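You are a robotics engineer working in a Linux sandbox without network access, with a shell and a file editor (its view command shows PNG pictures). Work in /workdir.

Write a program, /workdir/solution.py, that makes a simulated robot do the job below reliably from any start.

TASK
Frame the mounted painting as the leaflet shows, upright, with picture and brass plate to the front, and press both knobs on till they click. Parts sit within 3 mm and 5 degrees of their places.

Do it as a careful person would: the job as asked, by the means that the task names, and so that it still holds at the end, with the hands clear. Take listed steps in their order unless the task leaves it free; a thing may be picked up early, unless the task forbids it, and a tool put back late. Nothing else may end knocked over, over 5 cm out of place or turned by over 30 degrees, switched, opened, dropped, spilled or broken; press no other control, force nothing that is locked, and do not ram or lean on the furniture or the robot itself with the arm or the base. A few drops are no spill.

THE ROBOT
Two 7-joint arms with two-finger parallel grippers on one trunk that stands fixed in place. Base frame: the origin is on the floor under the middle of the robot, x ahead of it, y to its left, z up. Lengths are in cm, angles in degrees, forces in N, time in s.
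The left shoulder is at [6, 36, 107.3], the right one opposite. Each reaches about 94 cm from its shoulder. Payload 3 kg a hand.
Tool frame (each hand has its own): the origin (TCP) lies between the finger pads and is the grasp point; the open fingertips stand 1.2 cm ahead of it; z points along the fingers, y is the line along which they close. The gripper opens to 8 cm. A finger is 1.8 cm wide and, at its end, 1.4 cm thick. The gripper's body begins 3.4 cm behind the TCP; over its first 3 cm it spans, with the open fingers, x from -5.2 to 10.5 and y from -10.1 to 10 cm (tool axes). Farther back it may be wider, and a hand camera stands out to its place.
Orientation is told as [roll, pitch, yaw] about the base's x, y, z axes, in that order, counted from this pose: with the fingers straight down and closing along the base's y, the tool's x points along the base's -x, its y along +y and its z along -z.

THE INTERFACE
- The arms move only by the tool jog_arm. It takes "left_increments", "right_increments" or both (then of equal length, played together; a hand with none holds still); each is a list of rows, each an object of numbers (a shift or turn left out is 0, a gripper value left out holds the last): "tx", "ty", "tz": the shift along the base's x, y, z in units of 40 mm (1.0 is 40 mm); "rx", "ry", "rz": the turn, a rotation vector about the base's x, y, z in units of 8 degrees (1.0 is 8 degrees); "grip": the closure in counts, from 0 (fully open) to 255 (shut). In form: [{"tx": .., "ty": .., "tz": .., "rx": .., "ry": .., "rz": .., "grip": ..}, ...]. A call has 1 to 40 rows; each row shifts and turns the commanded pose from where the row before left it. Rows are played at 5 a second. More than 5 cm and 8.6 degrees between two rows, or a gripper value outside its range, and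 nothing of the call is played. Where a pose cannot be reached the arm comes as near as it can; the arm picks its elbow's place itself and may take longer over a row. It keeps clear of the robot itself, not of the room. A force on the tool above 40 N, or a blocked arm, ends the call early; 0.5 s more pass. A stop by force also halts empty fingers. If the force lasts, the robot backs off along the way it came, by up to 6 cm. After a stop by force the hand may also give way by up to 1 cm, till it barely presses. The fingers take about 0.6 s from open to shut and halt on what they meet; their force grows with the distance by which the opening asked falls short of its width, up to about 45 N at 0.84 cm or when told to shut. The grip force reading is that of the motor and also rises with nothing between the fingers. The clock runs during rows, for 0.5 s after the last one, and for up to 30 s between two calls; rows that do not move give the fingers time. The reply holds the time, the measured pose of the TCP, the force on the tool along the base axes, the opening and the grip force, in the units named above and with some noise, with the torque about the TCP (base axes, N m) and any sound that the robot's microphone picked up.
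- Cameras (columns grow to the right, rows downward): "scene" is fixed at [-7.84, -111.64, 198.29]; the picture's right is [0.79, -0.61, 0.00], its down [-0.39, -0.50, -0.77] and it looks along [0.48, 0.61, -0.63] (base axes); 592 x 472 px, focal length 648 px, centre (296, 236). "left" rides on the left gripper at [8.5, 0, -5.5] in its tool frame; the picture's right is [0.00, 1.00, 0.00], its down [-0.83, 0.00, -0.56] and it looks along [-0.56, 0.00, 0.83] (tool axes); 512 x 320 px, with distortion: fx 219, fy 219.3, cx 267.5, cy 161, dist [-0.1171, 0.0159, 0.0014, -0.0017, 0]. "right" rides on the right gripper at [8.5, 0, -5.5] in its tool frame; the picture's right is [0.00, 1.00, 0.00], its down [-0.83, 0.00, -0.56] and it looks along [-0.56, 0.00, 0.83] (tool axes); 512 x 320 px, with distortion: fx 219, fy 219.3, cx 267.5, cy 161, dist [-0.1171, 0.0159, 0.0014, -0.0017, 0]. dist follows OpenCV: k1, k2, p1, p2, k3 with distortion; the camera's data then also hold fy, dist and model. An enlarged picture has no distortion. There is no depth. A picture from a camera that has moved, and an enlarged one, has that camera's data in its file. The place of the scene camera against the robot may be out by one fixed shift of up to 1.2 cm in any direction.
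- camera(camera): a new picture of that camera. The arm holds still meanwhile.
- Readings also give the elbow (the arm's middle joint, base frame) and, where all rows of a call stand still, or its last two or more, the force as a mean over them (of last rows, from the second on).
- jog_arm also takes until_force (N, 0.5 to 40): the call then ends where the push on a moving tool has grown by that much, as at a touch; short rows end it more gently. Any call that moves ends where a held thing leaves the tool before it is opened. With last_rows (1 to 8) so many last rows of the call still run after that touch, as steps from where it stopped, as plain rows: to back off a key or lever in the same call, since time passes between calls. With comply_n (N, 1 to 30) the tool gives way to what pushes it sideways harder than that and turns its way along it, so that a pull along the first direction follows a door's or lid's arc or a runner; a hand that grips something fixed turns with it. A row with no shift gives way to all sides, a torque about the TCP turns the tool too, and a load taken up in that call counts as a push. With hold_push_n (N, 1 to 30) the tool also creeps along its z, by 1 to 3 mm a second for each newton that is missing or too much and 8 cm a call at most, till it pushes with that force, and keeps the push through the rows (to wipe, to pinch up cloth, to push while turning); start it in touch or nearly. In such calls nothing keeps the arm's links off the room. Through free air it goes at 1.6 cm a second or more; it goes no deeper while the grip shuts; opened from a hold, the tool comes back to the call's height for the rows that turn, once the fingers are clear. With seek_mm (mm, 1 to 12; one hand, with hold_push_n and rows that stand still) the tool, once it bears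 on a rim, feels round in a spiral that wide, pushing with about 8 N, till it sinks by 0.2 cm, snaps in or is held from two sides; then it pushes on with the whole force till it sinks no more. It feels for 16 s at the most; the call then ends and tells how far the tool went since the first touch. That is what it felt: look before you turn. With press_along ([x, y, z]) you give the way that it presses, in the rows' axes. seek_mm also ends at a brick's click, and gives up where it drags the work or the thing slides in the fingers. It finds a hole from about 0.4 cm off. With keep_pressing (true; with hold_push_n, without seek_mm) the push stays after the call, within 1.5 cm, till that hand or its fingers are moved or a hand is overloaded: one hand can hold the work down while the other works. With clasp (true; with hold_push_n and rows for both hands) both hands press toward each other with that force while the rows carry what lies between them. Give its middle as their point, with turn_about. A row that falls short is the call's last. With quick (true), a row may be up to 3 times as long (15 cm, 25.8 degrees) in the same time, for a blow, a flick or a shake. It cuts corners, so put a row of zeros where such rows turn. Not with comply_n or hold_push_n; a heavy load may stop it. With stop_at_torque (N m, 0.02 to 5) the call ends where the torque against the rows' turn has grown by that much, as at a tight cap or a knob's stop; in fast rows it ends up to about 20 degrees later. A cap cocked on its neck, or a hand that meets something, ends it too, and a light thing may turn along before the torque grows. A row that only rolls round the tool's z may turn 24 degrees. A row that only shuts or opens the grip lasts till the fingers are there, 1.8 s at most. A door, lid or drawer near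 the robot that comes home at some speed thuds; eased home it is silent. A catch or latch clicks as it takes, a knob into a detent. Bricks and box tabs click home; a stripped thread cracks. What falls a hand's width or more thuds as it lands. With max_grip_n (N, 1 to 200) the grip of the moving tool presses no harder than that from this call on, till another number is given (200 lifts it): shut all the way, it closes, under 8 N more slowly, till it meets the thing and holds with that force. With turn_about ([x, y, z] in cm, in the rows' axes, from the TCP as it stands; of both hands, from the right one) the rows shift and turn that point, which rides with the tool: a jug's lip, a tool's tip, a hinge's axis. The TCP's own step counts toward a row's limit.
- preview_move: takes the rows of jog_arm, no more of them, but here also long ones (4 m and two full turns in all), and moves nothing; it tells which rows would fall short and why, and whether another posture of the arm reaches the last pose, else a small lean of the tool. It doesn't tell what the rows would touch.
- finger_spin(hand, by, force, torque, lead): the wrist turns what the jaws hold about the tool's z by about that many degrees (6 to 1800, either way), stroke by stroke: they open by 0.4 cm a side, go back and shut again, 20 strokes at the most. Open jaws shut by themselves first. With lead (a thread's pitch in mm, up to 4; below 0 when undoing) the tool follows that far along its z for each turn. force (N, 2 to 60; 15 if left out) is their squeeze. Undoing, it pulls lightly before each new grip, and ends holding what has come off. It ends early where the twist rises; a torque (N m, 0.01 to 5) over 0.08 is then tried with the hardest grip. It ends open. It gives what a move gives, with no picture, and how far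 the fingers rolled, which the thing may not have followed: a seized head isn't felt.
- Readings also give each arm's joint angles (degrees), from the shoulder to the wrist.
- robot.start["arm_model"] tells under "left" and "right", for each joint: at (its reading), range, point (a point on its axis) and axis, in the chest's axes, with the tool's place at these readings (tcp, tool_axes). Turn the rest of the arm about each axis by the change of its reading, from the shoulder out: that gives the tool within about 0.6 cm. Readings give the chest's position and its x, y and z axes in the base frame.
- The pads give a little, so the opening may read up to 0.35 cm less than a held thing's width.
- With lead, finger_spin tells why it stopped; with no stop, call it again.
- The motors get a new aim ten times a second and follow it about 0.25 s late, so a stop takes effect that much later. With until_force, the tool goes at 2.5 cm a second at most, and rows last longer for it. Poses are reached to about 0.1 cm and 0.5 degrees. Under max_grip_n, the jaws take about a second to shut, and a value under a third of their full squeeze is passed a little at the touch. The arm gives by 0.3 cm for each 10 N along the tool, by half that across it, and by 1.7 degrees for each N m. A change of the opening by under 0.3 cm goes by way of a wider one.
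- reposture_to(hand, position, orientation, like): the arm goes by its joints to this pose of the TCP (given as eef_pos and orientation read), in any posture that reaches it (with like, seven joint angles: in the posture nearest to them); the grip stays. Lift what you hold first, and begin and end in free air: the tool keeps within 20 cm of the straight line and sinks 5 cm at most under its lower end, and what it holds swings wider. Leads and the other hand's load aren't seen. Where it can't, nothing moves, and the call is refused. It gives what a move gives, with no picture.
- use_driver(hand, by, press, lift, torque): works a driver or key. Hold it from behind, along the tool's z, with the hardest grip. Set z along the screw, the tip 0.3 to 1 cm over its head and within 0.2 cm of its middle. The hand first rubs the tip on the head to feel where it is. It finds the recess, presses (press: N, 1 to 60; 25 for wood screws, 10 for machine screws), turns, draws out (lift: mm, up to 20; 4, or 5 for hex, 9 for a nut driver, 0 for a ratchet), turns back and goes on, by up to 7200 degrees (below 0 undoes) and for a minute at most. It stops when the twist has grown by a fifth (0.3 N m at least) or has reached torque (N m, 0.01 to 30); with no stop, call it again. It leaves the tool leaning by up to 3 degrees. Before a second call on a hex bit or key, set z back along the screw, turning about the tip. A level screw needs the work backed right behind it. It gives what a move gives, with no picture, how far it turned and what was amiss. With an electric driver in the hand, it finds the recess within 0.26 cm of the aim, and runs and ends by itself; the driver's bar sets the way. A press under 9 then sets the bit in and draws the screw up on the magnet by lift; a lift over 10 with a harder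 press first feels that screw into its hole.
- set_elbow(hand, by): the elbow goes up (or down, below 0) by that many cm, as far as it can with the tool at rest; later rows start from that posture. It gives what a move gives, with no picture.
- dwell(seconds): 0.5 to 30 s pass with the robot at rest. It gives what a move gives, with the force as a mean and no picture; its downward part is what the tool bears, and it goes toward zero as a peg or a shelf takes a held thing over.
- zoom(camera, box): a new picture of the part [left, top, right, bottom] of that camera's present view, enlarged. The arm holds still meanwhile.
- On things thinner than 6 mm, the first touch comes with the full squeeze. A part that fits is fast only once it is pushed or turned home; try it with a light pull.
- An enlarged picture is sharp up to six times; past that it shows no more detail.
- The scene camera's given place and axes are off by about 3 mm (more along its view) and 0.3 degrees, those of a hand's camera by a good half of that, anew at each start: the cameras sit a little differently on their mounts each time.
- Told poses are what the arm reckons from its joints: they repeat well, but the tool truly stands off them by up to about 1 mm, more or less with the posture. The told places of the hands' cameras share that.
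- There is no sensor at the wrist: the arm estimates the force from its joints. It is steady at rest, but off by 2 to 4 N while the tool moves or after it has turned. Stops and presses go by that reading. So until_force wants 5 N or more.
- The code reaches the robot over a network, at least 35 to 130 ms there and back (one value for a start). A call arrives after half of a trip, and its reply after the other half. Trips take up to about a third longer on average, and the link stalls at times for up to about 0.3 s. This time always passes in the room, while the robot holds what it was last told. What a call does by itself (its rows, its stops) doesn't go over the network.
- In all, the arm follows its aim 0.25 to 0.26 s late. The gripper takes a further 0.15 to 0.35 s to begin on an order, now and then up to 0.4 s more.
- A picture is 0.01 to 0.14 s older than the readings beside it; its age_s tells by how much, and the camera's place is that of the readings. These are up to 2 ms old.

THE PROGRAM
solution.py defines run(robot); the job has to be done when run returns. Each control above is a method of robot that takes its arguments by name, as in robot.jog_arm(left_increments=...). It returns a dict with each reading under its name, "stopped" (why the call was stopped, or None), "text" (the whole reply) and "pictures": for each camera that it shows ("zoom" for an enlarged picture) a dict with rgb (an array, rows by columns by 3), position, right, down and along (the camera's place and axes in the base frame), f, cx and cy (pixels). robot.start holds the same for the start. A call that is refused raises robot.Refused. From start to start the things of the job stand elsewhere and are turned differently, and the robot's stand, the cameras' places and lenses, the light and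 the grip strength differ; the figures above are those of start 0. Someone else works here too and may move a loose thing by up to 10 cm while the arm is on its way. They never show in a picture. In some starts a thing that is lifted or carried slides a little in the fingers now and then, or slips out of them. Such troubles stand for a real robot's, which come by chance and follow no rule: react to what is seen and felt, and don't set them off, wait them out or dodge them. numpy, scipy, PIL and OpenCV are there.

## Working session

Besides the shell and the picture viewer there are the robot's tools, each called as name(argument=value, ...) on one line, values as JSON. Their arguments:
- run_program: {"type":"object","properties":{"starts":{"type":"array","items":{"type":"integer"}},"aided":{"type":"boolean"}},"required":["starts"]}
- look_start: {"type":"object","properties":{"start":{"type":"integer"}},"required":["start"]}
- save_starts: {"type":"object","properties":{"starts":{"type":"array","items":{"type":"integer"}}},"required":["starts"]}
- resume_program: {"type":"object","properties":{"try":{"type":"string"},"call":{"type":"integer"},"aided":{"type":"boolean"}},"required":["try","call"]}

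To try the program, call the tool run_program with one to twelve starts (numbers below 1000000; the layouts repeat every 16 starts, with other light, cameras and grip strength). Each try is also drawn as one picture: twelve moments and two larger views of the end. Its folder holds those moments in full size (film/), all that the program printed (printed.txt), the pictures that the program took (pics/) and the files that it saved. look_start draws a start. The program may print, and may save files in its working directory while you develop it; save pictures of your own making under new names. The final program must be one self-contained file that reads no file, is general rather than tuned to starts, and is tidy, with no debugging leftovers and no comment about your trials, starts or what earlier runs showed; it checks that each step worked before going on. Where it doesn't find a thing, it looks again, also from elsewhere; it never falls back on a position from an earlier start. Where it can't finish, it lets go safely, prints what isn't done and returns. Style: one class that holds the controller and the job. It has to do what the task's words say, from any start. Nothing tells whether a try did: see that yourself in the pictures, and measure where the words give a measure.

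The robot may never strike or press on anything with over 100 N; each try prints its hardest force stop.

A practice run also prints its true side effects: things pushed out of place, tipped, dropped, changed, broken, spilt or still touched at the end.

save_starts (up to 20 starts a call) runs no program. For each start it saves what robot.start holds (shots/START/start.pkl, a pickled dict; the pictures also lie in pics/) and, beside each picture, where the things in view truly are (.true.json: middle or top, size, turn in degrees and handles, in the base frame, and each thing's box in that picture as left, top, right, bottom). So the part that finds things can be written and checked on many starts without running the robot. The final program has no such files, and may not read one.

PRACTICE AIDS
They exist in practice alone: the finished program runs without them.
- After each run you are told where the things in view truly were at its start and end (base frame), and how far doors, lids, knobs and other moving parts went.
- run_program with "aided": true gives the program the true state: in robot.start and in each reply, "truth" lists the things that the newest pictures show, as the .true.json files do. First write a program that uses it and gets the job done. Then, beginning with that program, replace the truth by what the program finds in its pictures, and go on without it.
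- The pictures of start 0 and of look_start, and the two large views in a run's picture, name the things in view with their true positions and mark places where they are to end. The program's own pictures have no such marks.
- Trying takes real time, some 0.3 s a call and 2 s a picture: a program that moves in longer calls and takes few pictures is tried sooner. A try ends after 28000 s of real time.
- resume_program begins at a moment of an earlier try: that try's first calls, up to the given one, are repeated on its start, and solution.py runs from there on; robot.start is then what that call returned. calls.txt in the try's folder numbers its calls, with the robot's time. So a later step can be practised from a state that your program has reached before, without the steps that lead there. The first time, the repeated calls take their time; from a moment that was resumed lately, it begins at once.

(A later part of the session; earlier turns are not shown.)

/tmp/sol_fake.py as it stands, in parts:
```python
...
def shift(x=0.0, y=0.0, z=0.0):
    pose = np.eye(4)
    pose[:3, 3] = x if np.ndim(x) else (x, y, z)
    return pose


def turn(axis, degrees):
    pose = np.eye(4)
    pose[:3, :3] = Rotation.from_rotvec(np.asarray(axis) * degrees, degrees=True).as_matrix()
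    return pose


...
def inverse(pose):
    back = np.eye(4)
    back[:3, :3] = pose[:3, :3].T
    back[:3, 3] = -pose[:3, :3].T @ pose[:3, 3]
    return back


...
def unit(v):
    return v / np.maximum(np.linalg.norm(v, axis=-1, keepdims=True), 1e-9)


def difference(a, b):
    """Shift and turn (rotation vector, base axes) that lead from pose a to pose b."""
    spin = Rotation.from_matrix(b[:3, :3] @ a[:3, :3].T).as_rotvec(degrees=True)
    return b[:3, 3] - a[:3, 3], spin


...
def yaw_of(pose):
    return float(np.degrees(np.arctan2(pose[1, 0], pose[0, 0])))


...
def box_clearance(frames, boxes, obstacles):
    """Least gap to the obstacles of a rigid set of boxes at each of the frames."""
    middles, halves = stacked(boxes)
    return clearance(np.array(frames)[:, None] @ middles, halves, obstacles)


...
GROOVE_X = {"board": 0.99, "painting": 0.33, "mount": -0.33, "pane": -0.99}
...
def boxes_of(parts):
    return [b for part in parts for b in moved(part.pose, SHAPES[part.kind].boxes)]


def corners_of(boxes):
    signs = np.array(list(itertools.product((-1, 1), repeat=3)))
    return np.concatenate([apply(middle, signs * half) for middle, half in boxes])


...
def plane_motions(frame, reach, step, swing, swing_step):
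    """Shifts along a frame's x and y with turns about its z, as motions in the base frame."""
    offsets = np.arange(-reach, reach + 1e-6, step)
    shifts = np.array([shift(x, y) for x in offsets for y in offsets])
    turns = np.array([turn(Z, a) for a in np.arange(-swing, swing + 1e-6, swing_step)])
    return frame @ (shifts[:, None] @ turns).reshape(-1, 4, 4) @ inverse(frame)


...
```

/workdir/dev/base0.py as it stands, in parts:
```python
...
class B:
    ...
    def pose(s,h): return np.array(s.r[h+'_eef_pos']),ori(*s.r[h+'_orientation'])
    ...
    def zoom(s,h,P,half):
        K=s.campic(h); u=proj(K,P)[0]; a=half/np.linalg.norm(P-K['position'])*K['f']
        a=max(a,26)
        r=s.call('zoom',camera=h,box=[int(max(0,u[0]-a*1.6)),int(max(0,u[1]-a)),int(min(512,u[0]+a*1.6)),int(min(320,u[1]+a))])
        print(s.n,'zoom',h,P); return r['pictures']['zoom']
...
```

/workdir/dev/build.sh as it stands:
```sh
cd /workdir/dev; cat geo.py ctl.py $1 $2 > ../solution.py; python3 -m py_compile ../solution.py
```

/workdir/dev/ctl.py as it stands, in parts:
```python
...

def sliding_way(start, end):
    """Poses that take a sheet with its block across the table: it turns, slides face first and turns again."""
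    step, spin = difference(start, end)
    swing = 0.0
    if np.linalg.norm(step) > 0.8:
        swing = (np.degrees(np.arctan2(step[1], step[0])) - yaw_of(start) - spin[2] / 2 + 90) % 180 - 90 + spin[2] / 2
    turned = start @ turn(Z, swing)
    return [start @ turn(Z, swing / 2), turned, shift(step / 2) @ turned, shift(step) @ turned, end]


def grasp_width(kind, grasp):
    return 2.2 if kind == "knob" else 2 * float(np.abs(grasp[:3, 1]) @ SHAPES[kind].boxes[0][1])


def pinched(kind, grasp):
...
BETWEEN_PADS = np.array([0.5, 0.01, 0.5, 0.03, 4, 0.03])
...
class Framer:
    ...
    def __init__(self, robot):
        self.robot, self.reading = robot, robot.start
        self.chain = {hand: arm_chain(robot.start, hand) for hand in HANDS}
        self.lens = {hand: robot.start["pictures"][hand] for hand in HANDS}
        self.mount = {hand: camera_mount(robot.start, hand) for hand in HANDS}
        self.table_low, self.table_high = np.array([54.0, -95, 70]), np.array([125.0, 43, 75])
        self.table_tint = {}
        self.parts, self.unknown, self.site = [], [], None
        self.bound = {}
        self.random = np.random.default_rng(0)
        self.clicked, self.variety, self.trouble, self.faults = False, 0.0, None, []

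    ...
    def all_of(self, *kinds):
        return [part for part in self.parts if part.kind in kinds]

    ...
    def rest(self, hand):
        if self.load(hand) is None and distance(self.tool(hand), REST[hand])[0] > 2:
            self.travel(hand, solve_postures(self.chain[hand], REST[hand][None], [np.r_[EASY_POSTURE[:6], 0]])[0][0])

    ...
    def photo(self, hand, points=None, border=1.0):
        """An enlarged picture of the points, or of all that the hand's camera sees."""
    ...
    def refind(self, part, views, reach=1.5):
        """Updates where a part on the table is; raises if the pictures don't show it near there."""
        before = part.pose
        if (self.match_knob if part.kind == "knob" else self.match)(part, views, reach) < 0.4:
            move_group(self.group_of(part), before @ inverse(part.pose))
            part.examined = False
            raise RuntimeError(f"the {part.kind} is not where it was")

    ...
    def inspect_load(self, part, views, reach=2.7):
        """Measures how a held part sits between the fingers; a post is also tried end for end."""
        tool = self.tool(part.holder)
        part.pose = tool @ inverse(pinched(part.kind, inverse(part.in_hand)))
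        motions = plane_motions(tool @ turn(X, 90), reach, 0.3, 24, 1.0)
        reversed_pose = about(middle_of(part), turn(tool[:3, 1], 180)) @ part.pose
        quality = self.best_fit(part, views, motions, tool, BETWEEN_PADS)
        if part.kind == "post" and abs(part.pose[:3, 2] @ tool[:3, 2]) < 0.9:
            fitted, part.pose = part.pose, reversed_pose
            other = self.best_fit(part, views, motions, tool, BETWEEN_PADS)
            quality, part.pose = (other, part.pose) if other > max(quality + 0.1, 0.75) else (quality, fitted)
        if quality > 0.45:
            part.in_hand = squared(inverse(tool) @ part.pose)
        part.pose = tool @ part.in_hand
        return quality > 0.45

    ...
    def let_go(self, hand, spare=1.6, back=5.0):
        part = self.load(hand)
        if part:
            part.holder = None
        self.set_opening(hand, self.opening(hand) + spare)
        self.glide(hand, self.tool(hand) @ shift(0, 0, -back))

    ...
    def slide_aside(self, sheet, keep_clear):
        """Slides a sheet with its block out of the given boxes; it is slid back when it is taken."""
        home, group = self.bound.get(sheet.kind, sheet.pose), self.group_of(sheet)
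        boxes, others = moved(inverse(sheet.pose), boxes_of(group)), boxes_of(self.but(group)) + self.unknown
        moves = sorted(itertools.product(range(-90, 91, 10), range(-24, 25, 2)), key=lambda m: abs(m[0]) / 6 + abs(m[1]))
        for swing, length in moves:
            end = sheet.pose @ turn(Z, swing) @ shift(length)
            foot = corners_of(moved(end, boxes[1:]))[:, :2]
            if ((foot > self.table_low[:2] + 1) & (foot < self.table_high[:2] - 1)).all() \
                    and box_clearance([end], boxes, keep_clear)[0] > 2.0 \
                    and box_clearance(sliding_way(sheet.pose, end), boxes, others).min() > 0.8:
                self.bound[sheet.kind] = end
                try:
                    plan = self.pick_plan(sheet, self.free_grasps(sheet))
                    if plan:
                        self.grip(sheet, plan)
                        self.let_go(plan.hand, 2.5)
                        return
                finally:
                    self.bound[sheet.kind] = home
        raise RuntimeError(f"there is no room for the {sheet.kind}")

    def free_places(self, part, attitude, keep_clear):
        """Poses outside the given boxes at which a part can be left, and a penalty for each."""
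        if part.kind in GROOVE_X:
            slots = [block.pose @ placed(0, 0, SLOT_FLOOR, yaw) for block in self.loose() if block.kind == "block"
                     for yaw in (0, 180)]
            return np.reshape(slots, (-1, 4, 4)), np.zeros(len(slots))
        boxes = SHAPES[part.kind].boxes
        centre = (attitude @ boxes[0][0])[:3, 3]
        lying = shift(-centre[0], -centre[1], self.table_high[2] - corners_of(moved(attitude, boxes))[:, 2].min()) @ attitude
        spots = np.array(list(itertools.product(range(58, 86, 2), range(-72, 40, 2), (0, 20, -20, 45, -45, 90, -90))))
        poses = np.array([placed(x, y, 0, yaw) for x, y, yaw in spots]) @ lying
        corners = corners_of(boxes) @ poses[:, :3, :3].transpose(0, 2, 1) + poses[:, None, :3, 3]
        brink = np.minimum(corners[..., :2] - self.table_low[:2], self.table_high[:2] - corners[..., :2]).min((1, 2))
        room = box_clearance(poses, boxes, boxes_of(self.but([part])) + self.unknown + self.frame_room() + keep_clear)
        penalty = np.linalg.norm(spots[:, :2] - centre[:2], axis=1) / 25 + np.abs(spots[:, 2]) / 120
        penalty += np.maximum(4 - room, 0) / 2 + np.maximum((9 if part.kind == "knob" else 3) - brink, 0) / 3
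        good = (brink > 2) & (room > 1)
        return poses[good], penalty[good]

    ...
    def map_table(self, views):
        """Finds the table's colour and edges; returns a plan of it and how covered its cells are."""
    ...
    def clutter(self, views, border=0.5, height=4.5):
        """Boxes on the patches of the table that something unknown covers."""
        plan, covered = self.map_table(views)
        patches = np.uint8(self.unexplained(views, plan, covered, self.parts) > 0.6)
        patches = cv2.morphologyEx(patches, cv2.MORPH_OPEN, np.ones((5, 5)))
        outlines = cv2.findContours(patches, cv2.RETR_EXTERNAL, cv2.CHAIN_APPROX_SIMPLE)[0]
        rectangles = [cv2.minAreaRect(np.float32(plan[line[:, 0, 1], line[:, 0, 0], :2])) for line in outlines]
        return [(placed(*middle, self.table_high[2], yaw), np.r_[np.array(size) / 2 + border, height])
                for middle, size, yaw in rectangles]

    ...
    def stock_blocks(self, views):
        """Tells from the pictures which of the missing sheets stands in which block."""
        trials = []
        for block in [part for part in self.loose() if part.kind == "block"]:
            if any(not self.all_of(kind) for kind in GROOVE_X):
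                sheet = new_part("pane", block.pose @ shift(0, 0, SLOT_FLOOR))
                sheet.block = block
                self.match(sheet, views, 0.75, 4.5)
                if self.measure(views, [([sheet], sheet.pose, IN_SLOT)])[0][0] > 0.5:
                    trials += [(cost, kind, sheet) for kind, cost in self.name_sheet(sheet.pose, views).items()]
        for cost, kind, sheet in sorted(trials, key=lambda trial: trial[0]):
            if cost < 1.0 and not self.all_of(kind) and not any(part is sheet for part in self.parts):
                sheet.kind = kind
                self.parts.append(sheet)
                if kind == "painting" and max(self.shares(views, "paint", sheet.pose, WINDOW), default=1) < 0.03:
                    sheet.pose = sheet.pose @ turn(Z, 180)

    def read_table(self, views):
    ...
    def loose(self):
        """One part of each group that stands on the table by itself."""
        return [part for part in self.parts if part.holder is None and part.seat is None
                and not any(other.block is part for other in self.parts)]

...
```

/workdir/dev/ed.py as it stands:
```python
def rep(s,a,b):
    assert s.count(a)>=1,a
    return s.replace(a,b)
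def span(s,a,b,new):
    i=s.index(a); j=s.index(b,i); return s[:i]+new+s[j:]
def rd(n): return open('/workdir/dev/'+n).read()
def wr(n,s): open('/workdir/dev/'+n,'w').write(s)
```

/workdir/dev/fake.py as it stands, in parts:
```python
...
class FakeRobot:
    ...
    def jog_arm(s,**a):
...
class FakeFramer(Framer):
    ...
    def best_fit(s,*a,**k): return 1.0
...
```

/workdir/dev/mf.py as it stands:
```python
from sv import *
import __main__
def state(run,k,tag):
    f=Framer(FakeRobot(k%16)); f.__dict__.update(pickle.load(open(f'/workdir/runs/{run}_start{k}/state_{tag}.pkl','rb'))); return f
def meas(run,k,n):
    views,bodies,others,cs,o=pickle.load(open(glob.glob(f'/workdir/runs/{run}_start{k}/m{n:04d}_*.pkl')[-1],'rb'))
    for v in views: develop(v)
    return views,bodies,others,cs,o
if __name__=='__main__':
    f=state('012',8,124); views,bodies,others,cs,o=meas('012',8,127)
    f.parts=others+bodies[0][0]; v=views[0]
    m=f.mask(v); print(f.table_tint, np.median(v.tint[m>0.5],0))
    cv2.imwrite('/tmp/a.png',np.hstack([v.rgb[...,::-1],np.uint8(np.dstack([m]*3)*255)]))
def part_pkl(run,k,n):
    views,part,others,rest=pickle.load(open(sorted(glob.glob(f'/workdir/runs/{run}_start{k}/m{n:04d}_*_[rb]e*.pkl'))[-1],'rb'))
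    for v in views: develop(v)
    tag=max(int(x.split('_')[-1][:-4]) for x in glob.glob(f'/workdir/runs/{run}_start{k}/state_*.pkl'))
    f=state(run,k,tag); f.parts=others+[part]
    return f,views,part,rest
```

resume_program(try="029_start95", call=284)

```text
start 95: the program ran to its end; ended at 470 s after 11 calls; force stops 0; side effects: fr mount is still touched; picture: runs/031_start95/film.png
truly, at the start (base frame, cm): frame plinth middle [77.2, -16.1, 76.2], turned -86.0 degrees; grooved post middle [74.2, 3.5, 76.6], turned -87.0 degrees; grooved post middle [68.7, -31.6, 76.6], turned -89.0 degrees; clear pane middle [72.9, -51.6, 84.5], turned -101.0 degrees; window mount middle [73.7, 16.2, 84.5], turned -55.0 degrees; mounted painting middle [83.5, -44.6, 84.5], turned -115.0 degrees; backing board middle [92.3, 8.6, 84.5], turned -80.0 degrees; top rail middle [61.0, -16.4, 75.7], turned -97.0 degrees; brass knob middle [69.1, -9.5, 76.1], turned -71.0 degrees; brass knob middle [68.3, -17.9, 76.1], turned -85.0 degrees; slotted block middle [73.5, 16.1, 76.3], turned -55.0 degrees; slotted block middle [73.0, -51.6, 76.3], turned -101.0 degrees; slotted block middle [83.3, -44.6, 76.3], turned -115.0 degrees
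truly, at the end (base frame, cm): frame plinth middle [64.5, -6.2, 76.2], turned -90.0 degrees; grooved post middle [64.6, 0.7, 86.6], turned -90.0 degrees; grooved post middle [64.5, -13.1, 86.6], turned 89.0 degrees; clear pane middle [72.9, -51.6, 84.5], turned -101.0 degrees; window mount middle [73.3, 21.0, 84.5], turned 6.0 degrees; mounted painting middle [83.5, -44.6, 84.5], turned -115.0 degrees; backing board middle [92.3, 8.6, 84.5], turned -80.0 degrees; top rail middle [60.1, -45.9, 75.7], turned -97.0 degrees; brass knob middle [68.0, -37.9, 76.1], turned -117.0 degrees; brass knob middle [65.9, -46.1, 76.1], turned -85.0 degrees; slotted block middle [73.4, 21.2, 76.3], turned 6.0 degrees; slotted block middle [92.2, 8.5, 76.3], turned -80.0 degrees
start [73.81, 16.27, 91.14] [-0.8, 0.2, -54.6] F [0.1, -0.3, 1.2] T [0.01, 0.16, -0.06] w 0.13 43.7 None
turn [73.85, 16.29, 91.19] [-0.9, 0.0, 5.5] F [-2.2, 1.4, 2.0] T [-0.35, -0.27, -0.19] w 0.13 43.7 None
slide [73.69, 18.18, 91.3] [-1.2, 0.0, 5.5] F [-1.9, -1.6, 3.6] T [-0.41, -0.31, -0.21] w 0.13 44.0 None
slide [73.47, 20.21, 91.25] [-1.1, 0.0, 5.5] F [-1.7, -1.6, 3.3] T [-0.31, -0.4, -0.17] w 0.13 43.7 None
slide [73.3, 22.11, 91.28] [-1.3, 0.0, 5.5] F [-3.2, -1.0, 4.4] T [-0.53, -0.55, -0.08] w 0.17 44.3 None
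open [73.28, 22.13, 91.21] [-1.3, 0.1, 5.5] F [-1.3, 0.8, 0.9] T [-0.42, -0.26, -0.13] w 2.61 0.0 None
```

View /workdir/runs/031_start95/strip.png

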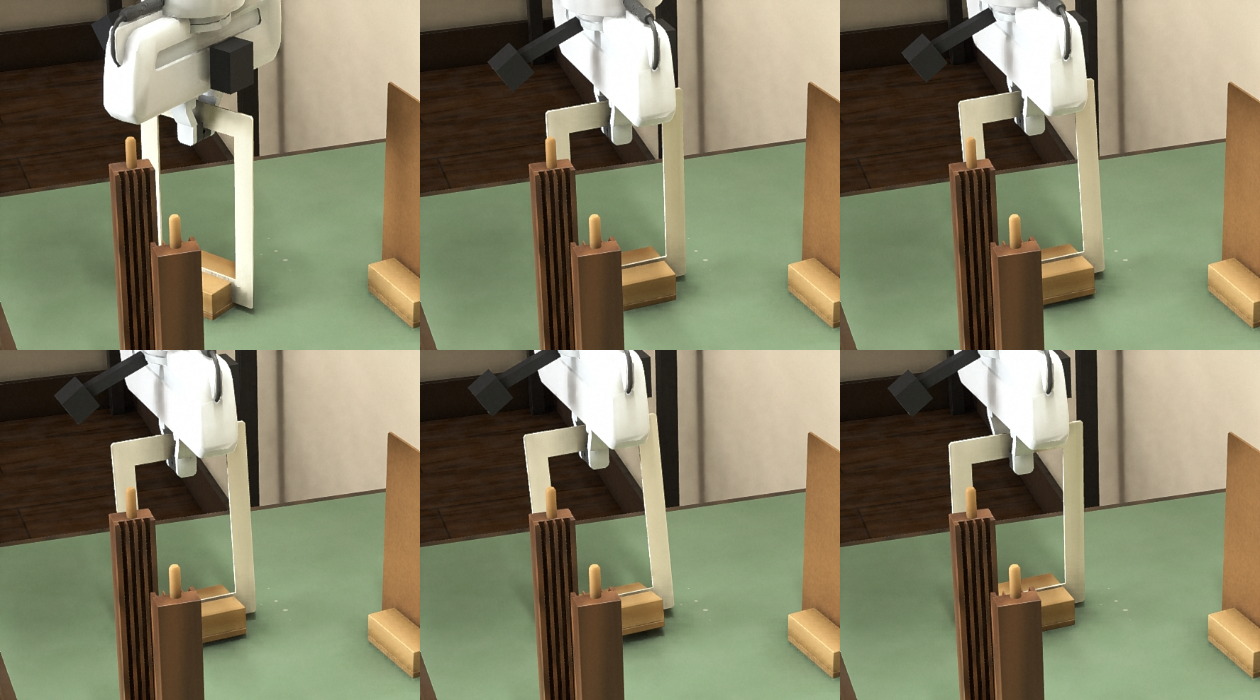

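```bash
cd /workdir; cat > solution.py <<'E'
import numpy as np, cv2
def run(robot):
    ims=[]
    def shot(tag,z):
        p=robot.zoom(camera="scene",box=[180,130,330,255])
        ims.append(cv2.resize(np.asarray(p["pictures"]["zoom"]["rgb"])[...,::-1],(420,350)))
        print(tag,z["left_eef_pos"],z["left_orientation"],'F',z["left_force"],'T',z["left_ft_torque"],'w',z["left_grip_width"],z["left_finger_force"], z.get("stopped"))
    J=lambda rows: robot.jog_arm(left_increments=rows)
    sl=lambda s,n=8: [{"tx":-0.55*s/n/4,"ty":5.9*s/n/4}]*n
    shot("plain",J([{"rz":60/26/8}]*26+sl(1)))
    shot("open",J([{"grip":170}]))
    J([{"grip":255}])
    shot("back",J(sl(-1)))
    shot("lifted",J([{"tz":0.25/4}]*2+sl(1)))
    shot("down",J([{"tz":-0.25/4}]*2))
    shot("open",J([{"grip":170}]))
    cv2.imwrite("strip.png",np.vstack([np.hstack(ims[:3]),np.hstack(ims[3:])]))
E
```

```text
(no output)
```

resume_program(try="029_start95", call=284)

```text
start 95: the program ran to its end; ended at 476 s after 13 calls; force stops 0; side effects: none; picture: runs/032_start95/film.png
truly, at the start (base frame, cm): frame plinth middle [77.2, -16.1, 76.2], turned -86.0 degrees; grooved post middle [74.2, 3.5, 76.6], turned -87.0 degrees; grooved post middle [68.7, -31.6, 76.6], turned -89.0 degrees; clear pane middle [72.9, -51.6, 84.5], turned -101.0 degrees; window mount middle [73.7, 16.2, 84.5], turned -55.0 degrees; mounted painting middle [83.5, -44.6, 84.5], turned -115.0 degrees; backing board middle [92.3, 8.6, 84.5], turned -80.0 degrees; top rail middle [61.0, -16.4, 75.7], turned -97.0 degrees; brass knob middle [69.1, -9.5, 76.1], turned -71.0 degrees; brass knob middle [68.3, -17.9, 76.1], turned -85.0 degrees; slotted block middle [73.5, 16.1, 76.3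], turned -55.0 degrees; slotted block middle [73.0, -51.6, 76.3], turned -101.0 degrees; slotted block middle [83.3, -44.6, 76.3], turned -115.0 degrees
truly, at the end (base frame, cm): frame plinth middle [64.5, -6.2, 76.2], turned -90.0 degrees; grooved post middle [64.6, 0.7, 86.6], turned -90.0 degrees; grooved post middle [64.5, -13.1, 86.6], turned 89.0 degrees; clear pane middle [72.9, -51.6, 84.5], turned -101.0 degrees; window mount middle [73.3, 21.3, 84.5], turned 6.0 degrees; mounted painting middle [83.5, -44.6, 84.5], turned -115.0 degrees; backing board middle [92.3, 8.6, 84.5], turned -80.0 degrees; top rail middle [60.1, -45.9, 75.7], turned -97.0 degrees; brass knob middle [68.0, -37.9, 76.1], turned -117.0 degrees; brass knob middle [65.9, -46.1, 76.1], turned -85.0 degrees; slotted block middle [73.4, 21.1, 76.3], turned 6.0 degrees; slotted block middle [92.2, 8.5, 76.3], turned -80.0 degrees
plain [73.28, 22.09, 91.26] [-1.2, -0.1, 5.5] F [-1.7, -1.5, 1.8] T [-0.52, -0.47, -0.2] w 0.17 43.7 None
open [73.3, 22.17, 91.14] [-1.0, 0.4, 5.5] F [-2.2, -1.2, 0.3] T [-0.22, -0.36, -0.19] w 2.67 0.1 None
back [73.83, 16.22, 91.14] [-0.9, 0.4, 5.4] F [-1.6, 1.4, 0.4] T [-0.4, -0.17, -0.18] w 0.13 44.5 None
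lifted [73.31, 22.14, 91.69] [-1.1, 0.4, 5.4] F [-1.8, -0.8, 2.1] T [-0.29, -0.43, -0.29] w 0.13 43.9 None
down [73.36, 22.15, 91.57] [-1.1, 0.5, 5.4] F [-3.7, -1.2, 8.2] T [-0.3, -0.28, -0.21] w 0.13 44.2 None
open [73.33, 22.13, 91.58] [-1.0, 0.4, 5.4] F [-1.6, 0.1, 1.3] T [-0.32, -0.27, -0.24] w 2.61 0.0 None
```

View /workdir/runs/032_start95/strip.png

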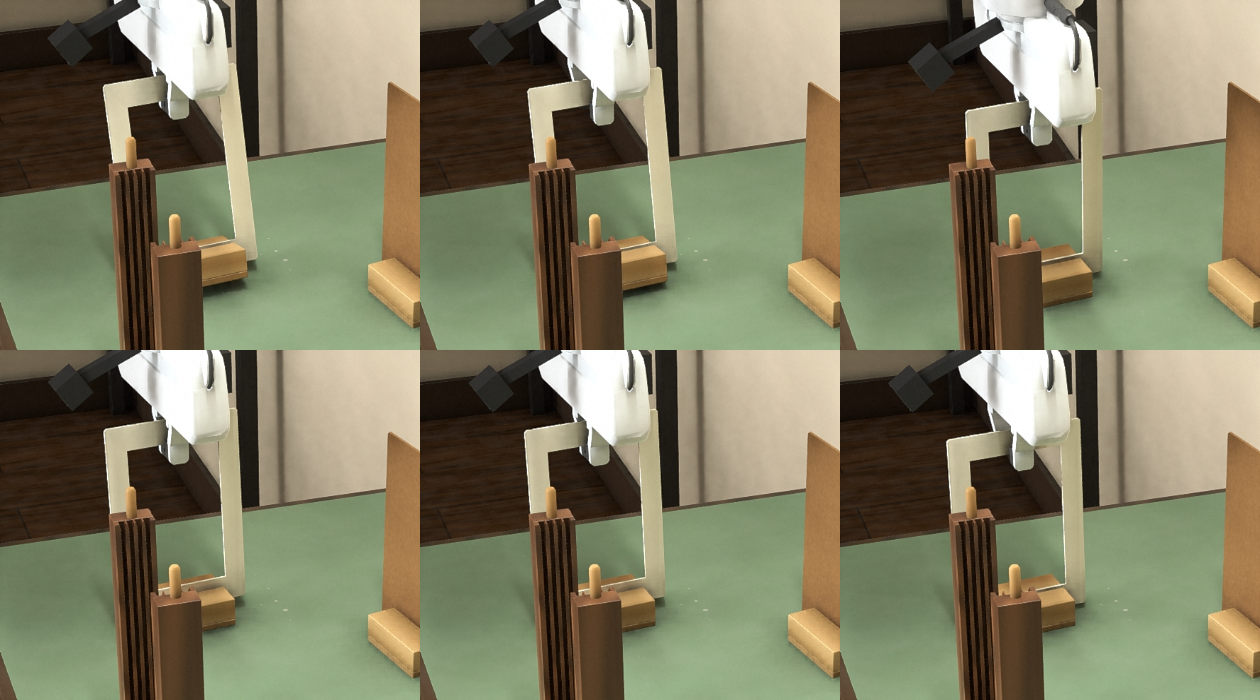

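```bash
cd /workdir; cat > solution.py <<'E'
import numpy as np, cv2
def run(robot):
    ims=[]
    def shot(tag,z):
        p=robot.zoom(camera="scene",box=[180,130,330,255])
        ims.append(cv2.resize(np.asarray(p["pictures"]["zoom"]["rgb"])[...,::-1],(420,350)))
        print(tag,z["left_eef_pos"],z["left_orientation"],'F',z["left_force"],'T',z["left_ft_torque"],'w',z["left_grip_width"],z["left_finger_force"], z.get("stopped"))
    J=lambda rows: robot.jog_arm(left_increments=rows)
    sl=lambda s,n=8: [{"tx":-0.55*s/n/4,"ty":5.9*s/n/4}]*n
    shot("lifted",J([{"tz":0.6/4}]+[{"rz":60/26/8}]*26+sl(7/6,9)+sl(-1/6,2)+[{"tz":-0.6/4}]))
    shot("open",J([{"grip":170}]))
    shot("shut",J([{"grip":255}]))
    shot("back",J([{"tz":0.6/4}]+sl(-7/6,9)+sl(1/6,2)+[{"rz":-60/26/8}]*26+[{"tz":-0.6/4}]))
    shot("up",J([{"tz":0.5/4}]*3))
    shot("up",J([{"tz":0.5/4}]*6))
    cv2.imwrite("strip.png",np.vstack([np.hstack(ims[:3]),np.hstack(ims[3:])]))
E
```

```text
(no output)
```

resume_program(try="029_start95", call=284)

```text
start 95: the program ran to its end; ended at 481 s after 12 calls; force stops 0; side effects: fr mount is still touched; picture: runs/033_start95/film.png
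truly, at the start (base frame, cm): frame plinth middle [77.2, -16.1, 76.2], turned -86.0 degrees; grooved post middle [74.2, 3.5, 76.6], turned -87.0 degrees; grooved post middle [68.7, -31.6, 76.6], turned -89.0 degrees; clear pane middle [72.9, -51.6, 84.5], turned -101.0 degrees; window mount middle [73.7, 16.2, 84.5], turned -55.0 degrees; mounted painting middle [83.5, -44.6, 84.5], turned -115.0 degrees; backing board middle [92.3, 8.6, 84.5], turned -80.0 degrees; top rail middle [61.0, -16.4, 75.7], turned -97.0 degrees; brass knob middle [69.1, -9.5, 76.1], turned -71.0 degrees; brass knob middle [68.3, -17.9, 76.1], turned -85.0 degrees; slotted block middle [73.5, 16.1, 76.3], turned -55.0 degrees; slotted block middle [73.0, -51.6, 76.3], turned -101.0 degrees; slotted block middle [83.3, -44.6, 76.3], turned -115.0 degrees
truly, at the end (base frame, cm): frame plinth middle [64.5, -6.2, 76.2], turned -90.0 degrees; grooved post middle [64.6, 0.7, 86.6], turned -90.0 degrees; grooved post middle [64.5, -13.1, 86.6], turned 89.0 degrees; clear pane middle [72.9, -51.6, 84.5], turned -101.0 degrees; window mount middle [73.7, 16.2, 89.0], turned -54.0 degrees; mounted painting middle [83.5, -44.6, 84.5], turned -115.0 degrees; backing board middle [92.3, 8.6, 84.5], turned -80.0 degrees; top rail middle [60.1, -45.9, 75.7], turned -97.0 degrees; brass knob middle [68.0, -37.9, 76.1], turned -117.0 degrees; brass knob middle [65.9, -46.1, 76.1], turned -85.0 degrees; slotted block middle [73.8, 16.0, 76.3], turned -54.0 degrees; slotted block middle [92.2, 8.5, 76.3], turned -80.0 degrees
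lifted [73.32, 22.11, 91.14] [-0.8, 0.1, 5.4] F [-3.3, 0.3, 3.8] T [-0.35, -0.17, -0.11] w 0.13 43.7 None
open [73.32, 22.11, 91.13] [-0.9, 0.1, 5.4] F [-2.7, -0.7, 1.1] T [-0.25, -0.34, -0.07] w 2.61 0.0 None
shut [73.32, 22.12, 91.14] [-0.8, 0.1, 5.4] F [-2.3, 0.5, 1.0] T [-0.36, -0.31, -0.09] w 0.13 43.6 None
back [73.82, 16.22, 91.14] [-1.0, 0.1, -54.8] F [-0.3, 0.4, 0.5] T [-0.06, 0.0, 0.04] w 0.13 44.6 None
up [73.83, 16.26, 92.69] [-0.9, 0.1, -54.7] F [0.1, 0.5, -1.5] T [-0.2, 0.18, -0.05] w 0.13 43.9 None
up [73.86, 16.26, 95.67] [-0.9, 0.1, -54.7] F [-0.4, 0.9, 0.5] T [-0.22, -0.03, -0.05] w 0.13 44.0 None
```

View /workdir/runs/033_start95/strip.png

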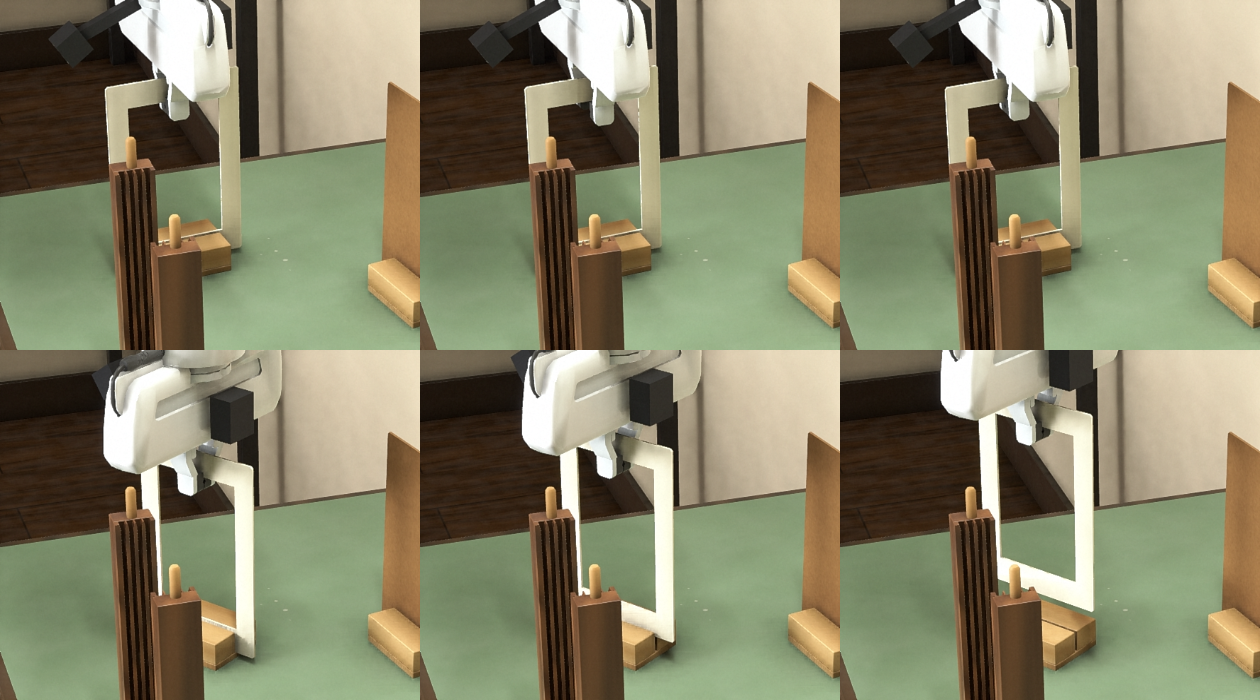

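```bash
cd /workdir/dev; cat > /tmp/e.py <<'E'
from ed import *
s=rd('ctl.py')
s=rep(s,'''    """Poses that take a sheet with its block across the table: it turns, slides face first and turns again."""
    step, spin = difference(start, end)
    swing = 0.0
    if np.linalg.norm(step) > 0.8:
        swing = (np.degrees(np.arctan2(step[1], step[0])) - yaw_of(start) - spin[2] / 2 + 90) % 180 - 90 + spin[2] / 2
    turned = start @ turn(Z, swing)
    return [start @ turn(Z, swing / 2), turned, shift(step / 2) @ turned, shift(step) @ turned, end]
''','''    """Poses that take a sheet with its block across the table: it turns, slides face first and turns again.

    Raised a little in its slot, the sheet doesn't rock the block. As the block lags, it goes too far and back.
    """
    step, spin = difference(start, end)
    swing, lag = 0.0, np.zeros(3)
    if np.linalg.norm(step) > 0.8:
        swing = (np.degrees(np.arctan2(step[1], step[0])) - yaw_of(start) - spin[2] / 2 + 90) % 180 - 90 + spin[2] / 2
        lag = unit(step)
    way = [start @ turn(Z, share * swing) for share in (0, 0.5, 1)]
    way += [shift(offset) @ way[-1] for offset in (step / 2, step + lag, step)] + [end]
    return [shift(0, 0, 0.6) @ pose for pose in way] + [end]
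''')
s=rep(s,'''                        self.let_go(plan.hand, 2.5)
                        return
''','''                        self.let_go(plan.hand, 2.5, 6.5)
                        self.refind(sheet, [self.photo(plan.hand, corners_of(boxes_of(group)), 2.5)])
                        return
''')
s=rep(s,'''        motions = plane_motions(tool @ turn(X, 90), reach, 0.3, 24, 1.0)
''','''        motions = plane_motions(tool @ turn(X, 90), min(reach, 0.9) if part.kind == "knob" else reach, 0.3, 24, 1.0)
''')
s=rep(s,'''        self.bound = {}
''','''        self.bound, self.facing = {}, {}
''')
s=rep(s,'''                self.parts.append(sheet)
                if kind == "painting"''','''                self.parts.append(sheet)
                if sheet.pose[:3, 0] @ self.facing.get(kind, X) < 0:
                    sheet.pose = sheet.pose @ turn(Z, 180)
                if kind == "painting"''')
s=rep(s,'''        plan, covered = self.map_table(views)
        for part in self.loose():
            before, group''','''        plan, covered = self.map_table(views)
        self.facing.update({sheet.kind: sheet.pose[:3, 0] for sheet in self.all_of(*GROOVE_X)})
        for part in self.loose():
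            before, group''')
wr('ctl.py',s)
E
cp /tmp/e.py e_tmp.py; python3 e_tmp.py; rm e_tmp.py; cat fake.py | head -80; cat sv.py | head -60
```

```text
import sys,pickle,json,time,traceback,importlib.util,warnings
warnings.filterwarnings('ignore')
import numpy as np
np.set_printoptions(precision=2, suppress=True, linewidth=200)
src=open('/workdir/dev/geo.py').read()+open('/workdir/dev/ctl.py').read()
import os
if not os.path.exists('/tmp/sol_fake.py') or open('/tmp/sol_fake.py').read()!=src: open('/tmp/sol_fake.py','w').write(src)
sys.path.insert(0,'/tmp')
from sol_fake import *
import sol_fake as S
TN={'frame plinth':'plinth','grooved post':'post','clear pane':'pane','window mount':'mount','mounted painting':'painting','backing board':'board','top rail':'rail','brass knob':'knob','slotted block':'block','framing leaflet':'leaflet'}
def truth(k):
    T={}
    for c in('scene','left','right'):
        d=json.load(open(f'/workdir/shots/{k}/pics/000_{c}.true.json'))
        for t in (d if isinstance(d,list) else d['things']):
            T[(TN.get(t['name']),)+tuple(t['centre'])]=t
    return T
def part_of(kind,c,yaw):
    P=placed(*c,yaw+90)
    P=P@{'plinth':shift(0,0,1.2),'post':turn(Y,90)@turn(Z,180)@shift(0,0,-9.2),'rail':shift(0,0,-.7),'knob':shift(0,0,-1.1),'block':shift(0,0,-1.3),'leaflet':shift(-7,0,-13.3)@turn(Y,25)}.get(kind,shift(0,0,-8.9))
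    return new_part(kind,P)
class Refused(Exception): pass
class FakeRobot:
    Refused=Refused
    def __init__(s,k):
        s.start=pickle.load(open(f'/workdir/shots/{k}/start.pkl','rb'))
        s.chain={h:arm_chain(s.start,h) for h in HANDS}
        s.q={h:np.array(s.start[h+'_joint angles']) for h in HANDS}; s.w={h:8.0 for h in HANDS}; s.n=0; s.next_width=0
    def tool(s,h): return forward(s.chain[h],s.q[h])[0,6]@s.chain[h].tool
    def reply(s,stopped=None):
        s.n+=1
        r={'stopped':stopped,'text':'','time':s.n}
        for h in HANDS:
            T=s.tool(h); r[h+'_eef_pos']=T[:3,3].tolist(); r[h+'_orientation']=Rotation.from_matrix((T@inverse(DOWN))[:3,:3]).as_euler('xyz',degrees=True).tolist()
            r[h+'_joint angles']=s.q[h].tolist(); r[h+'_grip_width']=s.w[h]; r[h+'_force']=[0,0,0]; r[h+'_ft_torque']=[0,0,0]
        return r
    def reposture_to(s,hand,position,orientation,like):
        s.q[hand]=np.array(like); return s.reply()
    def dwell(s,seconds): return s.reply()
    def jog_arm(s,**a):
        for h in HANDS:
            if h+'_increments' not in a: continue
            T=s.tool(h); rows=a[h+'_increments']
            for i,r in enumerate(rows):
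                p=T[:3,3]+4*np.array([r.get(k,0) for k in('tx','ty','tz')])
                T=turn(np.array([r.get(k,0) for k in('rx','ry','rz')]),8)@T; T[:3,3]=p
                if 'grip' in r: s.w[h]=max(8*(1-r['grip']/255),s.next_width if r['grip']==255 else 0)
                if i%3==2 or i==len(rows)-1:
                    q,ok=solve_postures(s.chain[h],T[None],[s.q[h]],6,0.0); s.q[h]=q[0]
            if distance(s.tool(h),T)[0]>0.5: print('   !! jog short',h,distance(s.tool(h),T),s.q[h])
        return s.reply('touch' if a.get('until_force')==6 and len(rows)==8 else None)
class FakeFramer(Framer):
    def photo(s,*a,**k): s.pics=getattr(s,'pics',0)+1; return None
    def measure(s,views,bodies,*a,**k): return [(1.0,100)]*len(bodies)
    def refind(s,*a,**k): pass
    def still_there(s,*a): return True
    def calibrate(s,*a): pass
    def clutter(s,*a): return []
    def shares(s,*a): return [1]
    def check_seat(s,p,h): s.clicked=True; return 1.0,0.0
    def find_grooves(s,p,h):
        if not hasattr(p,'fl'): p.fl=1; p.pose,p.in_hand=p.pose@turn(Z,180),p.in_hand@turn(Z,180)
    def inspect_load(s,*a,**k): return True
    def best_fit(s,*a,**k): return 1.0
    def close_on(s,hand,part,grasp):
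        s.robot.next_width=grasp_width(part.kind,grasp); return Framer.close_on(s,hand,part,grasp)
    def take_hold(s,hand,part):
        Framer.take_hold(s,hand,part); g=inverse(part.in_hand)
        if s.verbose: print('  hold',hand,part.kind,'at',g[:3,3],'z',g[:3,2],'tool',s.tool(hand)[:3,3],s.tool(hand)[:3,2],'q',s.angles(hand).round(),'cpu',round(time.process_time(),1))
    def slide_aside(s,p,k):
        a=p.pose; Framer.slide_aside(s,p,k); s.notes.append(f'slide {p.kind} {difference(a,p.pose)[0][:2].round()} {difference(a,p.pose)[1][2]:.0f}')
    def match(s,p,*a): return 1-distance(p.pose,s.was)[1]
    def examine(s,p): s.was=p.pose; Framer.examine(s,p); p.pose=s.was
    def park(s,p,*k):
        Framer.park(s,p,*k); s.notes.append(f'park {p.kind} {middle_of(p)[:2].round()}')
    def pick(s,p,plan):
        Framer.pick(s,p,plan)
        if any(plan.approach[1:]): s.notes.append(f'{p.kind} {plan.hand[0]} {plan.approach[1:]} y{plan.approach[0][1,3]:.0f} c{plan.cost:.1f}')
    def report(s,e): raise e
from fake import *
import glob
def load(k):
    f=glob.glob(f'/workdir/runs/01[01]_start{k+16}/survey_*.pkl')[0]
    views,T=pickle.load(open(f,'rb'))
    for v in views: develop(v)
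    return views,T
def relab(v):
    v.lab=cv2.cvtColor(cv2.GaussianBlur(v.rgb.astype(np.float32)/255,(0,0),0.8),cv2.COLOR_RGB2Lab)*np.float32([0.8,1,1])
def tile(ims,cols):
    h=max(i.shape[0] for i in ims);w=max(i.shape[1] for i in ims)
    M=np.zeros((-(-len(ims)//cols)*h,cols*w,3),np.uint8)
    for k,i in enumerate(ims):
        r,c=divmod(k,cols); M[r*h:r*h+i.shape[0],c*w:c*w+i.shape[1]]=i if i.ndim==3 else i[...,None]
    return M
```

```bash
cd /workdir/dev; export OMP_NUM_THREADS=1 OPENBLAS_NUM_THREADS=1; cat > k12.py <<'E'
from mf import *
for n in (667,671,676):
    try: f,views,part,rest=part_pkl('029',94,n)
    except Exception as e: print(n,e); continue
    tool=rest[0]; p0=part.pose
    for reach in (2.7,0.9):
        part.pose=p0
        q=f.best_fit(part,views,plane_motions(tool@turn(X,90),reach,0.3,24,1.0),tool,BETWEEN_PADS)
        print(n,reach,round(q,2),np.r_[difference(inverse(tool)@p0,inverse(tool)@part.pose)])
E
python3 k12.py; (python3 fake.py 0 1 2 3 4 5 6 7 > /tmp/f1.txt 2>&1 &) ; sleep 2; timeout 560 python3 fake.py 8 9 10 11 12 13 14 15 > /tmp/f2.txt 2>&1; cut -c1-330 /tmp/f1.txt /tmp/f2.txt
```

```text
667 2.7 0.97 [-0.3  -0.    0.32 -0.    3.02  0.  ]
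667 0.9 0.97 [-0.3  -0.    0.32 -0.    3.02  0.  ]
671 2.7 0.94 [-2.96 -0.01 -1.08  0.   15.24  0.  ]
671 0.9 0.9 [-0.32 -0.    0.37  0.    3.37  0.  ]
676 2.7 1.0 [  3.2   -0.     0.92  -0.   -17.08  -0.  ]
676 0.9 0.82 [-0.88  0.01  0.83 -0.   19.04 -0.  ]
The painting is framed.
0 OK 396 calls 108 pics 53 s park rail [ 60. -36.]; park post [74. 30.]; park knob [ 64. -60.]; park knob [62. 14.]; post r (12, 0) y0 c2.1; slide mount [-4.  0.] -10; board l (0, 30) y0 c3.7; painting r (0, 6) y0 c1.5
The painting is framed.
1 OK 378 calls 108 pics 43 s park rail [ 64. -50.]; park post [72. 28.]; park knob [ 66. -64.]; park knob [ 70. -32.]; slide mount [-2.  0.] -30; board l (0, 24) y0 c2.7; painting r (0, 30) y0 c3.5
The painting is framed.
2 OK 387 calls 106 pics 52 s park rail [ 60. -32.]; park post [ 70. -70.]; park knob [66. 28.]; park knob [ 78. -64.]; board l (0, 24) y3 c3.7; painting r (0, 6) y0 c1.6
The painting is framed.
3 OK 406 calls 110 pics 64 s park rail [ 60. -30.]; park post [70. 26.]; park knob [ 78. -58.]; park knob [ 72. -62.]; slide pane [ 3. -7.] -30; slide mount [-6.  0.] -10; board l (0, 24) y3 c5.2; painting r (0, 6) y0 c1.7
4 FAIL there is no room for the pane ['attempt', 'report', 'attempt', 'work', 'install', 'present', 'fetch', 'make_way', 'slide_aside', 'slide_aside'] 28 s park rail [ 60. -32.]; park post [60. 20.]; park knob [ 66. -42.]; park knob [ 68. -36.]; board l (0, 30) y0 c5.9
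The painting is framed.
5 OK 388 calls 106 pics 64 s park rail [ 62. -46.]; park post [66. 18.]; park knob [ 70. -42.]; park knob [ 68. -54.]; board l (0, 24) y3 c3.2; painting r (0, 12) y0 c2.3
The painting is framed.
6 OK 374 calls 106 pics 44 s park rail [ 62. -50.]; park post [ 68. -66.]; park knob [ 68. -44.]; park knob [ 66. -40.]; board l (0, 18) y3 c3.1; painting r (0, 36) y-3 c5.7
The painting is framed.
7 OK 380 calls 106 pics 48 s park rail [60. 20.]; park post [ 84. -46.]; park knob [ 82. -38.]; park knob [ 82. -52.]; post r (12, 0) y0 c2.3; board l (0, 12) y3 c2.8; painting r (0, 36) y0 c4.4
The painting is framed.
8 OK 387 calls 108 pics 49 s park rail [ 76. -60.]; park post [68. 36.]; park knob [ 68. -66.]; park knob [ 60. -26.]; slide pane [ 3. -5.] -20; board l (0, 12) y3 c2.5
The painting is framed.
9 OK 377 calls 106 pics 54 s park rail [ 60. -32.]; park post [68. 38.]; park knob [ 68. -36.]; park knob [ 74. -34.]; board l (0, 24) y0 c3.4; painting r (0, 6) y0 c1.4
The painting is framed.
10 OK 370 calls 106 pics 42 s park rail [ 60. -34.]; park post [ 66. -58.]; park knob [ 68. -40.]; park knob [ 66. -46.]; board l (0, 42) y3 c8.6; painting r (0, 6) y0 c2.0; mount r (0, 6) y0 c0.7
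The painting is framed.
11 OK 392 calls 106 pics 65 s park rail [60. 18.]; park post [72. 32.]; park knob [ 64. -40.]; park knob [ 84. -30.]; board l (0, 24) y3 c3.7; painting r (0, 18) y0 c2.6
The painting is framed.
12 OK 393 calls 106 pics 48 s park rail [62. 18.]; park post [68. 36.]; park knob [ 76. -64.]; park knob [70. 30.]; board l (0, 36) y0 c6.7; painting r (0, 6) y0 c2.0
The painting is framed.
13 OK 387 calls 106 pics 58 s park rail [ 62. -46.]; park post [68. 32.]; park knob [ 68. -52.]; park knob [ 72. -58.]; board l (0, 12) y0 c1.9; painting r (0, 12) y3 c3.4
The painting is framed.
14 OK 390 calls 106 pics 43 s park rail [ 60. -52.]; park post [72. 24.]; park knob [ 68. -62.]; park knob [70. 30.]; board l (0, 18) y0 c4.0; painting r (0, 36) y0 c4.6
The painting is framed.
15 OK 388 calls 108 pics 39 s park rail [ 60. -46.]; park post [74. 34.]; park knob [ 70. -38.]; park knob [ 66. -40.]; slide mount [-1.  6.] 60; board l (0, 42) y3 c5.7; painting r (0, 6) y0 c1.5
```

```bash
cd /workdir/dev; export OMP_NUM_THREADS=1 OPENBLAS_NUM_THREADS=1; cat > e_tmp.py <<'E'
from ed import *
s=rd('ctl.py')
s=rep(s,'def sliding_way(start, end):','def sliding_way(start, end, lag=1.0):')
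s=rep(s,'''    swing, lag = 0.0, np.zeros(3)
''','''    swing, far = 0.0, step
''')
s=rep(s,'''        lag = unit(step)
''','''        far = step + lag * unit(step)
''')
s=rep(s,'(step / 2, step + lag, step)','(step / 2, far, step)')
s=rep(s,'box_clearance(sliding_way(sheet.pose, end), boxes, others)','box_clearance(sliding_way(sheet.pose, end, 0.3), boxes, others)')
s=rep(s,'''        raise RuntimeError(f"there is no room for the {sheet.kind}")

    def free_places''','''
    def free_places''')
s=rep(s,'"""Slides a sheet with its block out of the given boxes; it is slid back when it is taken."""','"""Slides a sheet with its block out of the given boxes if there is room; it is slid back when it is taken."""')
wr('ctl.py',s)
E
python3 e_tmp.py; rm e_tmp.py; sed -n 80,120p fake.py; python3 fake.py 4 2>&1 | cut -c1-400
```

```text
    def report(s,e): raise e
    def survey(s):
        if s.parts: return
        s.parts=pickle.load(open(f'/workdir/dev/lay{s.k}.pkl','rb')); s.table_low[:2]=54.3,-76.5
        for p in s.parts: p.home=p.examined=False
def make(k,verbose=True):
    f=FakeFramer(FakeRobot(k)); f.k=k; f.notes=[]; f.verbose=verbose; return f
if __name__=='__main__':
    for k in map(int,sys.argv[1:]):
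        f=make(k,len(sys.argv)<4); t=time.process_time()
        try: f.run(); print(k,'OK',f.robot.n,'calls',f.pics,'pics',round(time.process_time()-t),'s','; '.join(f.notes))
        except RuntimeError as e: print(k,'FAIL',e,[x.name for x in traceback.extract_tb(e.__traceback__)][2:],round(time.process_time()-t),'s','; '.join(f.notes))
  hold right rail at [0.  0.  1.5] z [ 0.  0. -1.] tool [ 60.34 -24.72  76.5 ] [ 0. -0. -1.] q [  9.  33.   2. 124.  -3.  23. -71.] cpu 5.0
  hold right post at [-0.   0.  10.5] z [ 1.  0. -0.] tool [75.46 -1.34 76.6 ] [-0.  0. -1.] q [  21.   68.   10.   56.  -12.   57. -148.] cpu 8.4
  hold right knob at [0.   0.   1.55] z [ 0.  0. -1.] tool [ 67.43 -11.45  76.55] [-0.  0. -1.] q [ 17.  45.   5.  99.  -6.  36. -38.] cpu 12.2
  hold right knob at [-0.   -0.    1.55] z [ 0.  0. -1.] tool [ 69.24 -22.49  76.55] [-0.  0. -1.] q [ 13.  43.  -1. 103.   1.  34. -16.] cpu 15.0
  hold left post at [0. 0. 7.] z [ 1.  0. -0.] tool [60.03 22.   76.6 ] [-0.  0. -1.] q [  9.  33.   4. 123.  -6.  24. -72.] cpu 17.9
  hold right post at [-0.   0.  17.2] z [ 0. -0. -1.] tool [ 76.74  -6.49 105.3 ] [-0.12  0.82 -0.56] q [  8.  42.   5.  70.  56.  74. -15.] cpu 19.1
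  hold right post at [-0.19 -0.    6.95] z [ 0.97 -0.    0.26] tool [ 74.15 -30.36  76.79] [ 0.26 -0.02 -0.97] q [ 13.  46.  -8. 105.   9.  16.   6.] cpu 22.0
  hold left post at [ 0.   0.  17.2] z [-0.  0. -1.] tool [ 66.73  -3.16 100.19] [ 0.52 -0.48 -0.71] q [   6.   27.   26.  115.  -12.   -3. -111.] cpu 23.0
  hold left board at [-0.  -0.  15.1] z [ 0. -0. -1.] tool [84.37  6.86 90.97] [ 0.27 -0.03 -0.96] q [ 19.  59.   4.  55.  -9.  51. -71.] cpu 24.2
  hold right pane at [ 0.  -0.  15.1] z [ 0.  0. -1.] tool [ 77.39 -42.62  90.69] [ 0.03  0.   -1.  ] q [ -7.  39.   2.  87.  -1.  53. -98.] cpu 26.5
  hold right painting at [ 0.  -0.  15.1] z [-0. -0. -1.] tool [ 84.64 -42.5   90.95] [ 0.11  0.01 -0.99] q [  -5.   52.   -1.   65.    2.   57. -100.] cpu 26.7
  hold left mount at [-0.    0.   15.55] z [-0. -0. -1.] tool [71.28  9.37 91.15] [-0.02  0.02 -1.  ] q [  16.   38.    8.   86.   -7.   57. -101.] cpu 28.9
  hold right pane at [ 0.   0.  15.1] z [-0.  0. -1.] tool [ 71.41 -42.98  90.53] [ 0.03  0.   -1.  ] q [ -9.  29.   4. 104.  -2.  46. -98.] cpu 30.7
  hold right rail at [-0.  -0.   1.5] z [-0.  0. -1.] tool [ 60.  -32.   76.5] [-0.  0. -1.] q [  4.  32.  -0. 127.   0.  22. -81.] cpu 32.0
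  hold right knob at [0.   0.   1.55] z [ 0.  0. -1.] tool [ 68.   -36.    76.55] [-0.  0. -1.] q [  2.  40.  -1. 110.   2.  30. -59.] cpu 35.3
  hold right knob at [0.   0.   1.55] z [-0. -0. -1.] tool [ 66.   -42.    76.55] [-0.  0. -1.] q [ -1.  38.  -4. 113.   6.  29. -83.] cpu 37.1
The painting is framed.
4 OK 385 calls 108 pics 37 s park rail [ 60. -32.]; park post [60. 20.]; park knob [ 66. -42.]; park knob [ 68. -36.]; board l (0, 30) y0 c5.9; slide pane [-6. -0.] 0; painting r (0, 12) y0 c1.6
```

```bash
cd /workdir/dev; cp geo.py geo_v10.py; cp ctl.py ctl_v10.py; sh build.sh dbg.py
```

```text
(no output)
```

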